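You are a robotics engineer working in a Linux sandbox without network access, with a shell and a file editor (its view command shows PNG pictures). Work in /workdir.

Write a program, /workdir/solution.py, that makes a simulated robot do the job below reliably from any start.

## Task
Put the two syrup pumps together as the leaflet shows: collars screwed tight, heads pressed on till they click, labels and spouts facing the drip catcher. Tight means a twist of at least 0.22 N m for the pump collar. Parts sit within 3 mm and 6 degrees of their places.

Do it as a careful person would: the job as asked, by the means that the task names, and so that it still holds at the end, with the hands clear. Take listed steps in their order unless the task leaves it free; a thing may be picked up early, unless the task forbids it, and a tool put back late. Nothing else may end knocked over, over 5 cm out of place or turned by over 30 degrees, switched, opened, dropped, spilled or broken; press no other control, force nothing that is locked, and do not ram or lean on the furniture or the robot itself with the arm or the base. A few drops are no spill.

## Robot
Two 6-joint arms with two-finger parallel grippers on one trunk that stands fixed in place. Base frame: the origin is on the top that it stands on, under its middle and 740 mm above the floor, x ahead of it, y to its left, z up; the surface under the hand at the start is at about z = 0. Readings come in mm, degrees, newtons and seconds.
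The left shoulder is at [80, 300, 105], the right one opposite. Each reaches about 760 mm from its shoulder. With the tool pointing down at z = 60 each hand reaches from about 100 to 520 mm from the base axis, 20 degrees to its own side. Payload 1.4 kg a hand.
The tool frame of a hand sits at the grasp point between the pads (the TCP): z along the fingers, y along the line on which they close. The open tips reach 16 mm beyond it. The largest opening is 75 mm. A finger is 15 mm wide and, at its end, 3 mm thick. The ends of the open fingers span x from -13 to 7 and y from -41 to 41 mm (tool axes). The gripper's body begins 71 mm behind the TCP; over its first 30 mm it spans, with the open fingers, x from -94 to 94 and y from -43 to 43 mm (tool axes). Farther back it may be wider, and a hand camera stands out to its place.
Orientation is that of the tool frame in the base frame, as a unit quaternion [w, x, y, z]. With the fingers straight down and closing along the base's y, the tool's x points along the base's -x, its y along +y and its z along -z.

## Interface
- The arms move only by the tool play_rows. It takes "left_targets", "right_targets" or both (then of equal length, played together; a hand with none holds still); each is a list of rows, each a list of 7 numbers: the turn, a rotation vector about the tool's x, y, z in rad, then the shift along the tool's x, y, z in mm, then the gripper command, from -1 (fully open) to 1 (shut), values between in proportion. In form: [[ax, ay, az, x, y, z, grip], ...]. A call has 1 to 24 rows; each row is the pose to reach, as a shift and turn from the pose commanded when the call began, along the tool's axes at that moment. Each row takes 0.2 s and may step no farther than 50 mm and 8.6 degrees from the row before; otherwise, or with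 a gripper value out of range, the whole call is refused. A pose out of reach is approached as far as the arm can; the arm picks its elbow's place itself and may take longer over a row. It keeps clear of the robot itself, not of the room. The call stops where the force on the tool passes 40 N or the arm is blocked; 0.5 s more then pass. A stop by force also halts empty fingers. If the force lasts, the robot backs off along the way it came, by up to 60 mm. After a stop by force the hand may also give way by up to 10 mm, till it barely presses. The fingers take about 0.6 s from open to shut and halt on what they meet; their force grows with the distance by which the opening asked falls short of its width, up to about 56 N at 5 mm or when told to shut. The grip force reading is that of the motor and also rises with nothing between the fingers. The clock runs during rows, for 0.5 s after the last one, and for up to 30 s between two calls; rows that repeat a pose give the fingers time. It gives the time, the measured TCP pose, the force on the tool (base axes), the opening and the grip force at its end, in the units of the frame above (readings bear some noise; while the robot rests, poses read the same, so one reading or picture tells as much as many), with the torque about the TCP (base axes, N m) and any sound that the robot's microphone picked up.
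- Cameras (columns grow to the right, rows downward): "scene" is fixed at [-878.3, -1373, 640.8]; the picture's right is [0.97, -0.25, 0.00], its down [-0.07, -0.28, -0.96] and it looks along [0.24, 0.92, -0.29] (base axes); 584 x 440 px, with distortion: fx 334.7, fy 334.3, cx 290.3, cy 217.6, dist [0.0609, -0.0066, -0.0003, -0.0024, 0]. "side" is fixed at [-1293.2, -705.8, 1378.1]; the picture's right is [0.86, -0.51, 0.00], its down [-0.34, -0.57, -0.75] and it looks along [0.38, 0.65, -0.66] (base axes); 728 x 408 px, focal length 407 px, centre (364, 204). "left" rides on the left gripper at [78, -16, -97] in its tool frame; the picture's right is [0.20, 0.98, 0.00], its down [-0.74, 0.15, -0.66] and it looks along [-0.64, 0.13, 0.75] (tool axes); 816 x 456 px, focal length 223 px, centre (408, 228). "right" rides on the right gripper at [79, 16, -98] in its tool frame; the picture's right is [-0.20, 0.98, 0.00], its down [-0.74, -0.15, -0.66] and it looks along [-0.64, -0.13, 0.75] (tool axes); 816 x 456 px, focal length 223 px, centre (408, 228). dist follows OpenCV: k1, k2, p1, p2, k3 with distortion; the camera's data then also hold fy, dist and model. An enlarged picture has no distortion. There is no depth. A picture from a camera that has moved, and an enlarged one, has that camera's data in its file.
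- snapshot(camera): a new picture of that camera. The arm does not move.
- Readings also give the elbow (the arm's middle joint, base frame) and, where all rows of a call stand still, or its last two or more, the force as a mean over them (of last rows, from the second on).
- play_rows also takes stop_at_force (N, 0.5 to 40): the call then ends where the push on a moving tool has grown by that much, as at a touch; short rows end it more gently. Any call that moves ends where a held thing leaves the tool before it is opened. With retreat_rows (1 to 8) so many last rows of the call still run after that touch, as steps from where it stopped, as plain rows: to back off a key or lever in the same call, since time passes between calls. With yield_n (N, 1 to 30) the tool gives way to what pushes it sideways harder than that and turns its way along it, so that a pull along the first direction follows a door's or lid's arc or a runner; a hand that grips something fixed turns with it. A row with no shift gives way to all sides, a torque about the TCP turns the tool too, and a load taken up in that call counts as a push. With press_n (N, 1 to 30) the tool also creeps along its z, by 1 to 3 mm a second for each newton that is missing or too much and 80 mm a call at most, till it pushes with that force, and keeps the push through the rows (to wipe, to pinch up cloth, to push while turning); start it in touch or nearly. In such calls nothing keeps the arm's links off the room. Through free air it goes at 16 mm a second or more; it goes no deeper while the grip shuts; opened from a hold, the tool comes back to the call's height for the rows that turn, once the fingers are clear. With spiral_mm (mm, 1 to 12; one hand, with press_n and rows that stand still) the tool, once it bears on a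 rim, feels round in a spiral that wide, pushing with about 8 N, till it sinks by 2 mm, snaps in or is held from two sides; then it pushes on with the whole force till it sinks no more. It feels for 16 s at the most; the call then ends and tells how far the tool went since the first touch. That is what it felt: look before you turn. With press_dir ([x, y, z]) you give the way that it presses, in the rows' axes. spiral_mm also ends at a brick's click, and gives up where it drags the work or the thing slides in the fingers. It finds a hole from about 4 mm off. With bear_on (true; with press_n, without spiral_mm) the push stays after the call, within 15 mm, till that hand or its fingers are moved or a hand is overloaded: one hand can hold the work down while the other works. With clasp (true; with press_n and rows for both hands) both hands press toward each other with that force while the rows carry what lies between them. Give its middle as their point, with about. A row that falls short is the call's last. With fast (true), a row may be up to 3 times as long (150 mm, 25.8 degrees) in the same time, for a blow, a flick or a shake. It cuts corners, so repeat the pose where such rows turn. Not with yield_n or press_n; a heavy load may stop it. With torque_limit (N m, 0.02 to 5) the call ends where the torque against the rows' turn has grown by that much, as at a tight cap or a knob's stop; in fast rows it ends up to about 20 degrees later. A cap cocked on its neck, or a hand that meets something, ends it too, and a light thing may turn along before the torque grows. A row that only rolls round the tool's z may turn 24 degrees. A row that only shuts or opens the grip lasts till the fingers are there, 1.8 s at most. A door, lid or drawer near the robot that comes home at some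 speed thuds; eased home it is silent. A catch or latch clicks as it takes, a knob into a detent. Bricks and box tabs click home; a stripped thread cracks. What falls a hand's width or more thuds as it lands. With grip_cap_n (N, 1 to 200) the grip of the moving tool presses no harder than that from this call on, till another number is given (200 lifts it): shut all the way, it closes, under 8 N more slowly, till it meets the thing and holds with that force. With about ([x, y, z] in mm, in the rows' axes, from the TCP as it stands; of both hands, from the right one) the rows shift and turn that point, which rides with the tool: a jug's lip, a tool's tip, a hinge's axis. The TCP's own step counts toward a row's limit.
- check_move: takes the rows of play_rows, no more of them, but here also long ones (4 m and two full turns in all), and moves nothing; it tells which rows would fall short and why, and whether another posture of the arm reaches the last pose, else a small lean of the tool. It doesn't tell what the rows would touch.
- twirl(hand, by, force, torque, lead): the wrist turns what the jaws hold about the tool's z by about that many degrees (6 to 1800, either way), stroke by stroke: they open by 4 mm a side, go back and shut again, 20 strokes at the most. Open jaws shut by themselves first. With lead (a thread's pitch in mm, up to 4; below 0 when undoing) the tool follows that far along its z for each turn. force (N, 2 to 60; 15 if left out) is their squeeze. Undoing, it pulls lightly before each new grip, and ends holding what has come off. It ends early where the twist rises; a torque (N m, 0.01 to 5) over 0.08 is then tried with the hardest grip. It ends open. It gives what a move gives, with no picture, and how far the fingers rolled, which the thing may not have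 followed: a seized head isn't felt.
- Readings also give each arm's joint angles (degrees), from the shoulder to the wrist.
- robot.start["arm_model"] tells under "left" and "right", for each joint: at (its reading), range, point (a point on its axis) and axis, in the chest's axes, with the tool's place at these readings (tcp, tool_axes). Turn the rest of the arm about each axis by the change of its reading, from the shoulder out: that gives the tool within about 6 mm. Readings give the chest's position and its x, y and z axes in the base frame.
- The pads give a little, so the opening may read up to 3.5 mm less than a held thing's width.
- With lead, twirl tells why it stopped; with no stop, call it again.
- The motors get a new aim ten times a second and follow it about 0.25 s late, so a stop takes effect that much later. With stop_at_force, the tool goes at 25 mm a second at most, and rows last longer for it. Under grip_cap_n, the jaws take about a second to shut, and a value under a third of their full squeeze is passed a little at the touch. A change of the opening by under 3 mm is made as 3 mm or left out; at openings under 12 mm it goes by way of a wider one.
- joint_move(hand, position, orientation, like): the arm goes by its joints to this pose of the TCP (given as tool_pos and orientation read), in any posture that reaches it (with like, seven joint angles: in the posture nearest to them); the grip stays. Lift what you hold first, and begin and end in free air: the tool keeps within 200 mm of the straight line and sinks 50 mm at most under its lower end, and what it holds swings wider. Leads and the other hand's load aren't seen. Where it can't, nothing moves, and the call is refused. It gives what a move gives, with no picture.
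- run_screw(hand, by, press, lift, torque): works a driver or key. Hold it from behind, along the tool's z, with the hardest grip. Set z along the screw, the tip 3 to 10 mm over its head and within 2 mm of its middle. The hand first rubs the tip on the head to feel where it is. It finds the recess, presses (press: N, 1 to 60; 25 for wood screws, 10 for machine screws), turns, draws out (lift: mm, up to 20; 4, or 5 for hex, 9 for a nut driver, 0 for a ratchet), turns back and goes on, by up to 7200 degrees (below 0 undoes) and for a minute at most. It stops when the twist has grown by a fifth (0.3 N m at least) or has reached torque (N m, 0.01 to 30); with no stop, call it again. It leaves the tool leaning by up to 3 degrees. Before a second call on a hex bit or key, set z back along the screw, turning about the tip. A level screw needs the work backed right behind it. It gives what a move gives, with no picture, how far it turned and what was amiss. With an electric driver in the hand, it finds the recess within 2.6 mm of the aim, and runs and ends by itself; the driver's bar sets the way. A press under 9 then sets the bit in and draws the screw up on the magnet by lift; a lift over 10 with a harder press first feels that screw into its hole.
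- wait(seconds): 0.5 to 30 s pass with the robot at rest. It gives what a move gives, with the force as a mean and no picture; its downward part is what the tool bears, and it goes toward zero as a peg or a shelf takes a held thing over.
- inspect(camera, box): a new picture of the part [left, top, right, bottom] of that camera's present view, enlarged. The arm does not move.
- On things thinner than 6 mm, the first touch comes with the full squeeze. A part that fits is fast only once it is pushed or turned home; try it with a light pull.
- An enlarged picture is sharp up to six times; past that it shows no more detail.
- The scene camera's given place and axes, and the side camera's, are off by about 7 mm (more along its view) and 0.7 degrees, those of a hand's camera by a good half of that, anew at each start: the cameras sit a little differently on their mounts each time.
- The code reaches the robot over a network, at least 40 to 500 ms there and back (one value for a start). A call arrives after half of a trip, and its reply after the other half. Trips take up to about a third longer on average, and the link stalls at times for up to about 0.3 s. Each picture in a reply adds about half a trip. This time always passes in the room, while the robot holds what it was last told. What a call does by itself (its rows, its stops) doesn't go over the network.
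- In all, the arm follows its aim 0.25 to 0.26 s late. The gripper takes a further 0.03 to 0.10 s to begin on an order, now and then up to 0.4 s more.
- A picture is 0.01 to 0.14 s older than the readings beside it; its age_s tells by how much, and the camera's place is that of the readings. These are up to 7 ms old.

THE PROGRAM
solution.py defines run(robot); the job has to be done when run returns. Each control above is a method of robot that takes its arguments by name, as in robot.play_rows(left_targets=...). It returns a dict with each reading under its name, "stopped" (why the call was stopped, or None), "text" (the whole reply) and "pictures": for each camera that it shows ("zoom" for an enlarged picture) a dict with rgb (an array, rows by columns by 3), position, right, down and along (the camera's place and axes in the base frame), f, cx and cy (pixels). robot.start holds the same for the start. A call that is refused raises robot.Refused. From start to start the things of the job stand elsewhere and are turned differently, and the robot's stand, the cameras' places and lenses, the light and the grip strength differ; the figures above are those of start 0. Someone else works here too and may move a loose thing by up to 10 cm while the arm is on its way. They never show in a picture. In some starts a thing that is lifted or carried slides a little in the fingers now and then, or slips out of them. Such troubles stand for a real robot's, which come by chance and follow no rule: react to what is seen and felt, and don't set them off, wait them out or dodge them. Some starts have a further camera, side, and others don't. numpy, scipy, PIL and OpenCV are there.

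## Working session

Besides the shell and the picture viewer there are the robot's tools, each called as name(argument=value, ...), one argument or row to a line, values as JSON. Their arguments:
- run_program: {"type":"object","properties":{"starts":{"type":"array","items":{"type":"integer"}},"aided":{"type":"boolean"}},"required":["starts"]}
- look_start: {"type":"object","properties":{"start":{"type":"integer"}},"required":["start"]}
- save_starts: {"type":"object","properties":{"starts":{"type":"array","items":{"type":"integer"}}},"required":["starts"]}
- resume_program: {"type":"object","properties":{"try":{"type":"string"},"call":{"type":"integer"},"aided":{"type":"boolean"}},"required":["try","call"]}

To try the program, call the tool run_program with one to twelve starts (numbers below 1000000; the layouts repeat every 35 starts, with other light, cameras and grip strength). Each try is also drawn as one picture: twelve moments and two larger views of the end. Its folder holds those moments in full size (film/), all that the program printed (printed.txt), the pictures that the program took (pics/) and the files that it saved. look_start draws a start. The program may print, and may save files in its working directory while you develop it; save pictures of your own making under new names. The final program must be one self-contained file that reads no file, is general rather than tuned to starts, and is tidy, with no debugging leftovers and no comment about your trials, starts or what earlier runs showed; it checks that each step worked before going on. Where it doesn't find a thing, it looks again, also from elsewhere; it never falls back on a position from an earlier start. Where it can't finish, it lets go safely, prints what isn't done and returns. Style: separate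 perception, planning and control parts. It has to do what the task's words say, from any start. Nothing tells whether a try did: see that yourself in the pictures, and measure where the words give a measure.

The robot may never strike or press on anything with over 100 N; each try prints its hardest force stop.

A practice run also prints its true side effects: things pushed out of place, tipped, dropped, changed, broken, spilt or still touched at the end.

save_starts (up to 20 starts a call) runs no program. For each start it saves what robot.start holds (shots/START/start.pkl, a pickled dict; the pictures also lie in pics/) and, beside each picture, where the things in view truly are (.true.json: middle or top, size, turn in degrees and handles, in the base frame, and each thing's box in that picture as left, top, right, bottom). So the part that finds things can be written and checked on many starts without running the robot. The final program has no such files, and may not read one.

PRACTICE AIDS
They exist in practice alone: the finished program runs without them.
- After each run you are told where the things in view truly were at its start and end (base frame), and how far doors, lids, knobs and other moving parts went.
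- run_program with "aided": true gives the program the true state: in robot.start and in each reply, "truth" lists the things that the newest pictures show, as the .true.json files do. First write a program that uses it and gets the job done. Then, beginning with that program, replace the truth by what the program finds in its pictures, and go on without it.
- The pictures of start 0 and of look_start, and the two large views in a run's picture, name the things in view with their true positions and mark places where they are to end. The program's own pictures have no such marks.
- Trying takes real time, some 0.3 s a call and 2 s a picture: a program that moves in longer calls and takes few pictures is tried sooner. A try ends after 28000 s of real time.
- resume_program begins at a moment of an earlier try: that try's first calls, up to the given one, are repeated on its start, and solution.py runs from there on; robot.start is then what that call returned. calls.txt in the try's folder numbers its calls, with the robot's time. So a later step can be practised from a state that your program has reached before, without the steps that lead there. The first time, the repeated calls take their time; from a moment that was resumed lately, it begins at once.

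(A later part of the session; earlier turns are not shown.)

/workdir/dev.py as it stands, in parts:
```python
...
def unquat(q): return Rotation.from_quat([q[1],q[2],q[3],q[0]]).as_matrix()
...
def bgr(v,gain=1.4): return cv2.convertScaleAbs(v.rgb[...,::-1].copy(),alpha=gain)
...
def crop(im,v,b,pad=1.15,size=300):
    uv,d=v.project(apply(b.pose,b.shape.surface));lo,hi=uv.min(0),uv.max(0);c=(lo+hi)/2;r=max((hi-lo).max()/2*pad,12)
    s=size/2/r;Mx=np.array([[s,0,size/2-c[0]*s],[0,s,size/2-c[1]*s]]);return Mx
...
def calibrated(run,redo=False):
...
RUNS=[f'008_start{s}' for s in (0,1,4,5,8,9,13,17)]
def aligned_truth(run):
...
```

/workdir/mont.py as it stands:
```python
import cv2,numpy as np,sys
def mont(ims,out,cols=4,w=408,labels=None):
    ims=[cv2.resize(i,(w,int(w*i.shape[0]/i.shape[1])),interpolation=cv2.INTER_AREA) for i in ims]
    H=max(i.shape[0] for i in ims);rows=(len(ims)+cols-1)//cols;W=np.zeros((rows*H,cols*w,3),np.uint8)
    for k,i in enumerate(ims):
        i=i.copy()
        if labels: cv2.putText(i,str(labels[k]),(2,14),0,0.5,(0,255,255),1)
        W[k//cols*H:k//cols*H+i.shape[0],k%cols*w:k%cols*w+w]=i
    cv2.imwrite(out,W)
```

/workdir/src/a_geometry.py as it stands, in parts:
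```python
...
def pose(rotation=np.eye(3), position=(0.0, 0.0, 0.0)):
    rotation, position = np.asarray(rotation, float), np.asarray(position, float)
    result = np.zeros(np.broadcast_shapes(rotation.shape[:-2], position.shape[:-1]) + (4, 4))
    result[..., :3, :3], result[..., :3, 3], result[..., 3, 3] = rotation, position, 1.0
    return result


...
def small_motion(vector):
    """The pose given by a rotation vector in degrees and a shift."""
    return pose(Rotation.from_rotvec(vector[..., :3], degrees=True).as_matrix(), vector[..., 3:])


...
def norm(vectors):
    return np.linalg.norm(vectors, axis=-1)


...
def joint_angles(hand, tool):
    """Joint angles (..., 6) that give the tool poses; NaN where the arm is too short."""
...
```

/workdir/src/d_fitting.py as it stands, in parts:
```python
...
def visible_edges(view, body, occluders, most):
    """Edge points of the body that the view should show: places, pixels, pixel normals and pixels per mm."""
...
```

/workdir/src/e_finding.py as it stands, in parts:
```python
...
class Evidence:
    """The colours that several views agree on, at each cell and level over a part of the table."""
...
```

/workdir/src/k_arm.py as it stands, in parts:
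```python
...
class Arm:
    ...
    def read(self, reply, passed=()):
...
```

```bash
cd /workdir && cat > t.py <<'E'
exec(open('dev.py').read())
np.set_printoptions(precision=1,suppress=True,linewidth=200,floatmode='fixed')
rd=lambda r,h:pose(unquat(r[h+'_orientation']),r[h+'_tool_pos'])
L=pickle.load(open(f'runs/{sys.argv[1]}/log.pkl','rb'));h='right';aim=rd(L[0][3],h)
f=lambda a,p=1:' '.join(f'%{p+4}.{p}f'%x for x in a)
for n,name,kw,r in L[1:]:
    rows=np.array(kw[h+'_targets']);aim=aim@small_motion(np.r_[np.degrees(rows[-1,:3]),rows[-1,3:6]]);T=rd(r,h)
    if n>=int(sys.argv[2]): print(n,f(aim[:3,3]),'|',f(T[:3,3]-aim[:3,3]),'|',f(joint_angles(h,T)-joint_angles(h,aim),2),'|',f(r[h+'_wrist_force']),(r['stopped'] or '')[:90])
E
python3 t.py 009_start0 0; python3 t.py 009_start35 30
```

```text
1 410.0 -320.0  70.0 |   0.4   1.9  -1.0 |   0.37   0.28  -0.12   0.03   0.19   0.31 |  -4.4   0.4  -1.2 
2 410.0 -320.0  70.0 |  -0.3   1.0  -0.9 |   0.19   0.13   0.01   0.06   0.11   0.16 |   1.2  -0.2  -0.5 
3 410.0 -320.0  70.0 |  -0.2   0.9  -0.8 |   0.24   0.15  -0.03   0.07   0.21   0.06 |  -0.5   1.0  -0.6 
4 410.7 -320.0  70.0 |  -0.8   1.0  -0.9 |   0.25   0.02   0.12   0.05   0.22   0.07 |  -1.8   0.2  -0.3 
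5 411.4 -320.0  70.0 |  -0.9   1.0  -1.3 |   0.25   0.02   0.22  -0.05   0.22   0.07 |  -1.9   0.6  -1.3 
6 412.1 -320.0  70.0 |  -0.7   0.7  -0.1 |   0.19  -0.09   0.09   0.09   0.18   0.02 |  -4.3   0.8  -1.3 
7 412.8 -320.0  70.0 |  -1.4   0.8  -0.1 |   0.20  -0.33   0.37  -0.07   0.18   0.03 |  -1.7   0.9  -1.0 
8 413.5 -320.0  70.0 |  -0.7   0.7   0.1 |   0.18  -0.19   0.18  -0.02   0.17   0.02 |  -1.6   0.3  -0.1 
9 414.2 -320.0  70.0 |  -0.9   0.8   0.2 |   0.20  -0.24   0.21   0.00   0.18   0.03 |  -2.2   0.0   0.5 
10 414.9 -320.0  70.0 |  -0.9   0.8   0.2 |   0.14  -0.23   0.20   0.01   0.04   0.01 |  -1.7   0.1  -1.4 
11 415.6 -320.0  70.0 |  -0.6   0.6   0.2 |   0.10  -0.25   0.26  -0.14   0.01  -0.02 |  -1.3   0.3  -0.2 
12 415.6 -319.3  70.0 |   0.3   0.6   0.3 |   0.11  -0.06   0.04  -0.11   0.02  -0.01 |  -2.1   0.1   0.0 
13 415.6 -318.6  70.0 |   0.3  -0.1   0.3 |  -0.02  -0.05   0.03  -0.10  -0.05  -0.12 |  -1.9   0.1  -0.7 
14 415.6 -317.9  70.0 |   0.4  -0.2   0.3 |  -0.04  -0.03   0.00  -0.10  -0.08  -0.25 |  -2.0   0.1  -0.7 
15 415.6 -317.2  70.0 |   0.4  -0.6   0.3 |  -0.11  -0.02  -0.00  -0.10  -0.09  -0.20 |  -1.1  -0.6  -0.4 
16 415.6 -316.5  70.0 |   0.3  -0.7   0.4 |  -0.13  -0.05   0.00  -0.07  -0.10  -0.22 |  -1.5  -1.6  -1.3 
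17 415.6 -315.8  70.0 |   0.6  -0.2   0.3 |  -0.10   0.02  -0.05  -0.09  -0.22  -0.27 |  -1.7   0.0  -0.1 
18 411.7 -315.9  71.7 |   2.2  -0.3   0.3 |  -0.03   0.52  -0.65   0.23  -0.07  -0.25 |   2.3   0.4   1.0 
19 403.5 -315.5  72.2 |   2.2  -0.2  -0.3 |  -0.08   0.78  -0.82   0.39  -0.19  -0.27 |   2.0  -0.3  -0.1 
20 407.3 -317.1  71.8 |  -1.7   0.6  -0.4 |   0.04  -0.08   0.06   0.36  -0.10  -0.06 |  -1.5   0.1  -0.3 
21 411.5 -319.9  72.7 |   0.3   1.0   0.4 |   0.18   0.02  -0.10   0.06   0.06   0.05 |  -2.1   1.0  -0.4 
22 406.3 -320.8  67.6 |   0.7   0.4  -0.3 |   0.17   0.51  -0.60   0.53   0.22   0.10 |   6.2  -0.2   1.1 
23 413.0 -319.8  68.5 |  -2.4   0.3  -1.6 |   0.11  -0.07   0.31   0.21   0.16  -0.06 |  -2.2   0.1  -0.3 
24 406.1 -321.3  70.0 |   1.6   0.5  -0.9 |   0.25   0.46  -0.27  -0.11   0.32   0.04 |   2.2  -0.1   0.1 
25 408.6 -313.5  75.0 |  -1.8  -0.3  -3.2 |  -0.05   0.24   0.33  -0.00  -0.06  -0.28 |   0.1   0.0  -0.8 
26 396.4 -329.4  69.1 |   1.2   1.3  -0.1 |   0.37   0.58  -0.68   0.54   0.31   0.16 |   1.2   1.2   2.3 
27 407.9 -318.9  71.1 |  -0.3   1.0  -0.3 |   0.19   0.01   0.02   0.05   0.04  -0.06 |  -1.2  -0.7  -1.7 
28 420.6 -325.6  68.1 |  -2.7   1.7  -0.6 |   0.28  -0.30   0.35   0.28   0.16   0.23 |  -3.0   0.7   0.0 
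29 420.2 -316.8  73.3 |  -1.2   0.6  -2.2 |  -0.03   0.03   0.42  -0.23  -0.26  -0.08 |  -1.0   0.8   0.0 
30 407.4 -328.2  70.8 |  -0.2   1.1  -0.3 |   0.23   0.22  -0.25   0.37   0.11   0.07 |   1.1  -0.3   0.7 
31 410.5 -326.1  66.6 |  -1.2  -0.2   2.0 |  -0.05  -0.32  -0.18   0.60  -0.05  -0.15 |  -1.6   0.1  -0.3 
32 410.3 -320.5  72.9 |   0.7  -0.2   0.4 |  -0.04   0.11  -0.19   0.06  -0.00   0.07 |   1.0  -0.1   1.1 
33 410.6 -319.5  67.1 |   0.7  -0.1  -0.1 |  -0.00   0.26  -0.29   0.15   0.07   0.19 |   1.3  -0.5   1.8 
34 408.2 -315.5  70.5 |  -0.1  -0.2  -0.3 |   0.02   0.08  -0.03   0.06   0.09  -0.07 |  -2.7   1.1  -1.4 
35 414.7 -320.6  72.8 |  -0.3   0.6   0.7 |   0.06  -0.07  -0.11   0.23  -0.09  -0.03 |  -0.6   0.4  -1.0 
36 413.5 -321.4  72.3 |  -0.8  -0.9   0.5 |  -0.07  -0.08  -0.09   0.31   0.15  -0.12 |  -0.2  -0.2   0.4 
37 410.0 -320.0  25.0 |   1.0  -1.2   3.4 |   0.04  -0.33  -0.39   0.43   0.41  -0.19 |   0.5  -1.3   2.6 
38 410.0 -320.0  22.0 |   0.9  -0.9   6.1 |   0.09  -0.64  -0.73   1.08   0.44  -0.14 |   0.0  -1.1   4.2 
39 410.0 -320.0  19.0 |   0.7  -1.3   8.7 |   0.01  -0.97  -1.05   1.72   0.40  -0.21 |  -1.1   0.3   8.0 
40 410.0 -320.0  16.0 |   0.7  -1.0  11.3 |   0.07  -1.27  -1.38   2.35   0.43  -0.16 |  -0.8  -0.3  10.4 
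41 410.0 -320.0  13.0 |   0.7  -0.5  14.2 |   0.15  -1.93  -1.22   2.39   0.44  -0.08 |   0.4  -1.5  11.3 
42 410.0 -320.0  10.0 |   0.4  -1.4  16.8 |   0.04  -2.30  -1.49   3.01   0.53  -0.09 |  -3.9   0.2  13.2 
43 410.0 -320.0   7.0 |   0.4  -1.6  19.5 |   0.00  -2.63  -1.83   3.68   0.51  -0.13 |  -4.6   0.0  15.9 
44 410.0 -320.0   4.0 |   0.6  -1.5  22.1 |   0.02  -2.99  -2.06   4.17   0.51  -0.11 |  -6.3   0.7  17.9 
45 410.0 -320.0   1.0 |   0.6  -1.1  24.8 |   0.09  -3.34  -2.37   4.83   0.55  -0.04 |  -6.4   1.1  19.1 
46 410.0 -320.0  -2.0 |   0.4  -1.3  27.6 |   0.05  -3.83  -2.54   5.37   0.52  -0.08 |  -7.8  -0.9  22.0 
47 410.0 -320.0  -5.0 |   0.3  -1.0  30.3 |   0.03  -4.31  -2.66   5.84   0.37  -0.17 |  -9.6   0.3  23.5 
48 410.0 -320.0  30.0 |  -2.4  -1.2  -0.1 |  -0.00  -0.59   0.72  -0.28   0.40  -0.23 |  -2.9   0.3  -1.2 
49 410.0 -320.0  -5.0 |  -2.7  -1.9  33.5 |  -0.13  -4.43  -3.78   8.29   0.38  -0.23 |  -0.6   0.3   1.3 stopped in row 2 (right hand): the force on the tool changed by as much as was asked; the 
50 410.0 -320.0  -5.0 |  -2.7  -1.9  33.5 |  -0.13  -4.43  -3.78   8.29   0.38  -0.23 |  -1.0   0.5   0.8 
51 410.0 -320.0  15.0 |  -3.5  -1.6  29.9 |  -0.07  -3.39  -3.99   7.80   0.43  -0.19 |   0.2  -0.1  -1.9 
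52 410.0 -320.0  -0.0 |  -2.2  -1.4  36.3 |   0.03  -4.62  -4.15   8.58   0.56  -0.12 |   2.0   0.4   0.6 
53 410.0 -320.0  -0.0 |  -2.3  -1.6  27.4 |  -0.08  -3.74  -2.88   6.47   0.40  -0.18 |  -1.4   0.8  10.8 
54 410.0 -320.0  -0.0 |  -2.3  -1.6  27.4 |  -0.08  -3.74  -2.88   6.47   0.40  -0.18 |  -0.1  -0.8   9.5 
55 410.0 -320.0  -0.0 |  -2.9  -2.2  25.3 |  -0.17  -4.31  -1.37   4.54   0.43  -0.15 |  -8.2   1.0  23.9 
56 410.0 -320.0  -0.0 |  -2.9  -1.8  25.3 |  -0.09  -4.31  -1.36   4.54   0.44  -0.19 |  -8.6   0.1  23.7 
57 410.0 -320.0  40.0 |  -3.9  -1.3  -5.9 |  -0.03  -0.21   1.67  -1.38   0.43  -0.15 |   1.9   0.5  -0.8 
30 407.4 -328.2  70.8 |   0.7   0.5  -0.2 |   0.20   0.49  -0.60   0.54   0.22   0.01 |   2.5   0.4   0.4 
31 410.5 -326.1  66.6 |  -0.4  -0.8   2.5 |  -0.03  -0.35  -0.18   0.40   0.14  -0.30 |   0.4  -0.5   2.2 
32 410.3 -320.5  72.9 |   0.8  -0.6   1.6 |  -0.05   0.07  -0.43   0.34   0.04  -0.19 |   0.8  -0.2   1.1 
33 410.6 -319.5  67.1 |  -0.8  -0.0   0.7 |  -0.00  -0.11  -0.10   0.33  -0.01  -0.14 |  -0.6  -0.5  -0.1 
34 408.2 -315.5  70.5 |   0.5  -0.9   1.3 |  -0.17   0.04  -0.33   0.30  -0.09  -0.09 |  -3.8   0.6  -0.9 
35 414.7 -320.6  72.8 |  -1.1   0.1   0.7 |   0.09  -0.16  -0.05   0.36   0.19   0.05 |  -4.4   0.0  -1.8 
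36 413.5 -321.4  72.3 |  -0.8  -0.1   0.2 |   0.07  -0.18   0.13   0.05   0.15  -0.22 |  -0.7   0.1  -0.2 
37 410.0 -320.0  25.0 |   0.4   0.4   3.3 |   0.33  -0.39  -0.34   0.54   0.60   0.17 |  -0.6  -0.4   2.3 
38 410.0 -320.0  22.0 |   0.4  -0.3   6.1 |   0.20  -0.68  -0.74   1.23   0.53   0.06 |  -1.5   0.4   4.2 
39 410.0 -320.0  19.0 |   0.3   0.2   8.6 |   0.29  -0.98  -1.04   1.83   0.58   0.14 |  -0.4   0.1   8.2 
40 410.0 -320.0  16.0 |   0.4  -0.5  11.6 |   0.16  -1.29  -1.47   2.57   0.52   0.03 |  -1.8   0.0   9.1 
41 410.0 -320.0  13.0 |   0.2  -0.4  14.5 |   0.16  -1.97  -1.31   2.65   0.49   0.04 |  -4.0   0.7  10.5 
42 410.0 -320.0  10.0 |   0.2  -0.7  17.1 |   0.11  -2.28  -1.64   3.29   0.46  -0.01 |  -3.7   0.3  12.2 
43 410.0 -320.0   7.0 |   0.1  -0.5  19.7 |   0.14  -2.62  -1.93   3.93   0.48   0.02 |  -4.7   0.8  15.7 
44 410.0 -320.0   4.0 |   0.1  -1.0  22.4 |   0.05  -2.96  -2.27   4.60   0.43  -0.06 |  -5.3   0.0  17.3 
45 410.0 -320.0   1.0 |  -0.2  -0.4  25.1 |   0.15  -3.47  -2.35   5.06   0.45  -0.07 |  -5.3   0.2  18.7 
46 410.0 -320.0  -2.0 |  -0.3  -0.2  27.9 |   0.17  -4.18  -2.13   5.07   0.43  -0.04 |  -6.6   0.9  20.6 
47 410.0 -320.0  -5.0 |  -0.2  -1.3  30.3 |  -0.03  -4.56  -2.31   5.52   0.38   0.00 | -11.8   1.8  21.2 
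48 410.0 -320.0  30.0 |  -2.3  -1.4   1.1 |  -0.10  -0.60   0.39   0.18   0.31  -0.06 |  -5.1   1.8  -1.6 
49 410.0 -320.0  -5.0 |  -2.4  -0.1  33.1 |   0.16  -4.17  -4.05   8.55   0.40  -0.07 |  -2.3  -0.5  -0.8 stopped in row 2 (right hand): the force on the tool changed by as much as was asked; the 
50 410.0 -320.0  -5.0 |  -2.1  -0.1  33.1 |   0.03  -4.20  -3.98   8.38   0.14  -0.01 |  -2.2  -0.2  -1.4 
51 410.0 -320.0  15.0 |  -1.0  -0.3  29.7 |   0.01  -2.84  -4.52   7.81   0.14  -0.03 |  -0.3   0.5  -2.0 
52 410.0 -320.0  -0.0 |   1.1  -0.7  35.2 |  -0.06  -3.79  -4.79   8.44   0.07  -0.08 |   0.3   0.2   2.6 
53 410.0 -320.0  -0.0 |   0.6  -0.9  27.3 |  -0.10  -3.04  -3.67   6.68   0.09  -0.00 |  -1.8   0.2   9.9 
54 410.0 -320.0  -0.0 |   0.6  -0.9  27.3 |  -0.10  -3.04  -3.67   6.68   0.09  -0.00 |  -1.1   0.0  10.4 
55 410.0 -320.0  -0.0 |   0.2  -0.9  25.0 |  -0.07  -3.46  -2.31   4.91   0.14  -0.09 |  -8.9   0.6  23.9 
56 410.0 -320.0  -0.0 |   0.2  -0.9  25.0 |  -0.07  -3.46  -2.31   4.91   0.14  -0.09 |  -8.8   1.6  24.5 
57 410.0 -320.0  40.0 |  -2.6  -0.7  -7.1 |  -0.15   0.37   1.24  -1.27  -0.03  -0.03 |  -0.9   0.2  -1.8 
```

```bash
cd /workdir
cat > t.py <<'E'
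exec(open('dev.py').read())
ims=[]
COL=np.array([[60,110,150],[128,128,128],[127,127,127],[-100,-100,-100],[255,160,40],[0,0,200],[0,255,255]])
for run in RUNS:
    V,M=calibrated(run);G,B=aligned_truth(run);E=Evidence(V)
    im=np.clip(np.tensordot(E.shares[:,0]**2,COL,(0,0)),0,255).astype('u1')[::-1,::-1].copy()
    ims.append(im)
mont(ims,'pics/a.png',2,900,RUNS)
E
python3 t.py
```

```text
(no output)
```

View /workdir/pics/a.png

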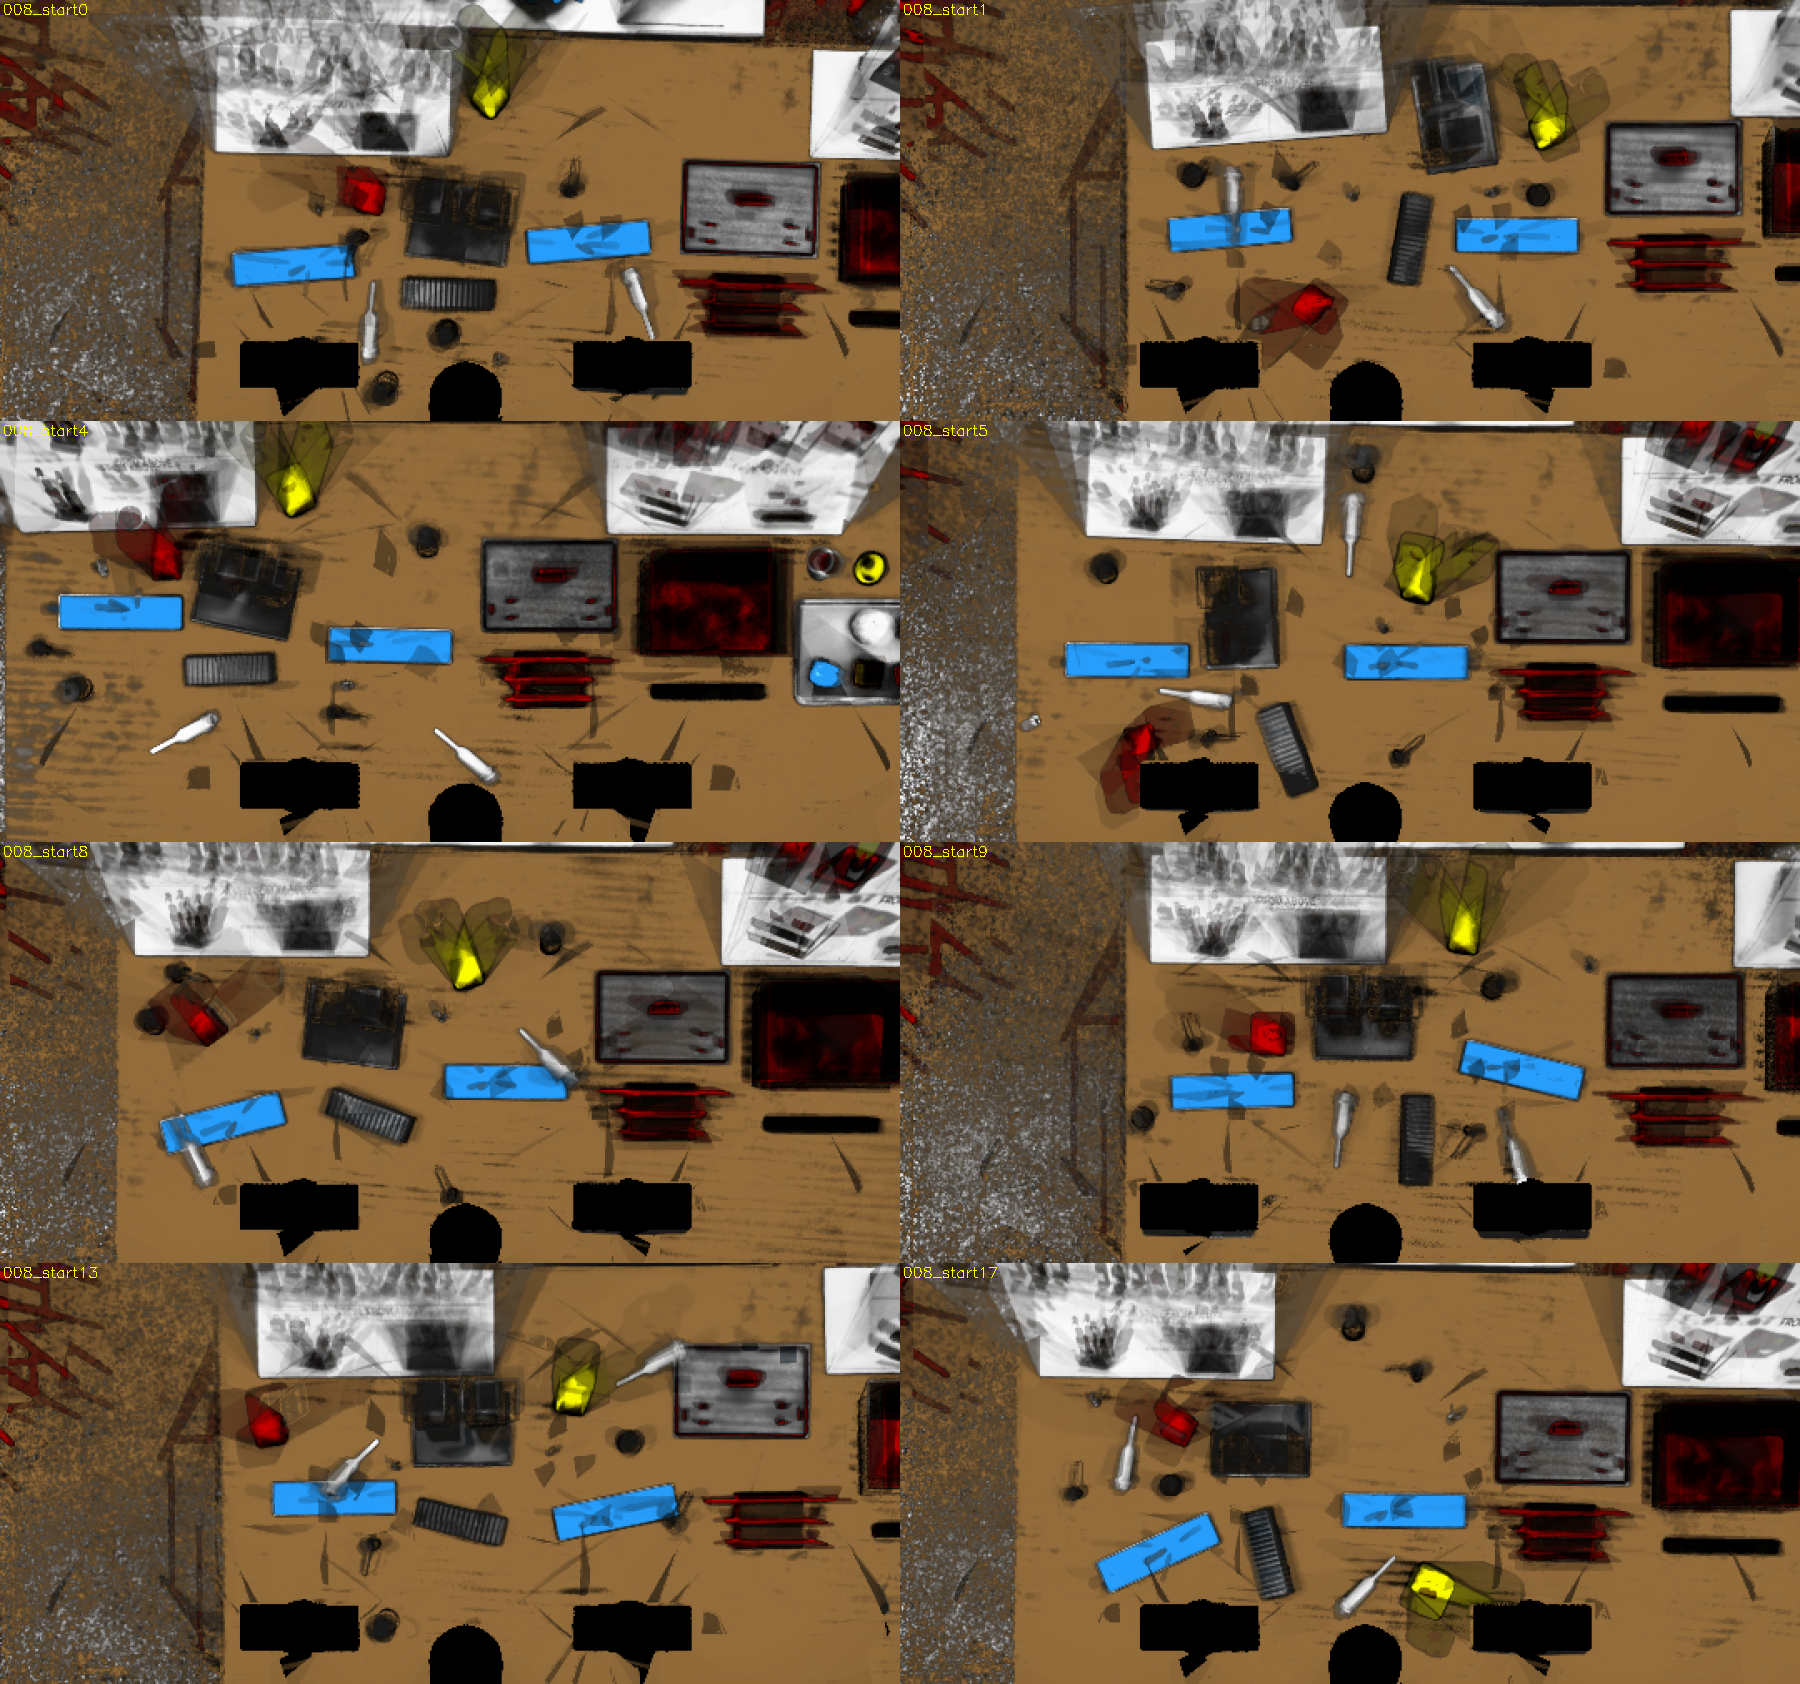

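```bash
cd /workdir && cat > t.py <<'E'
exec(open('dev.py').read())
ims=[]
for run in RUNS:
    V,M=calibrated(run);G,B=aligned_truth(run)
    for k,b in B:
        if k!='spring': continue
        vs=[v for v in sorted(V,key=lambda v:norm(v.eye-b.middle)) if len(visible_edges(v,b,[],100)[0])>10][:5]
        for v in vs: ims.append(cv2.warpAffine(bgr(v,1.3),crop(None,v,b,1.8,120),(120,120),flags=cv2.INTER_CUBIC))
        ims+= [np.zeros((120,120,3),'u1')]*(5-len(vs))
mont(ims,'pics/a.png',15,120)
print(len(ims)/5)
E
python3 t.py
```

```text
16.0
```

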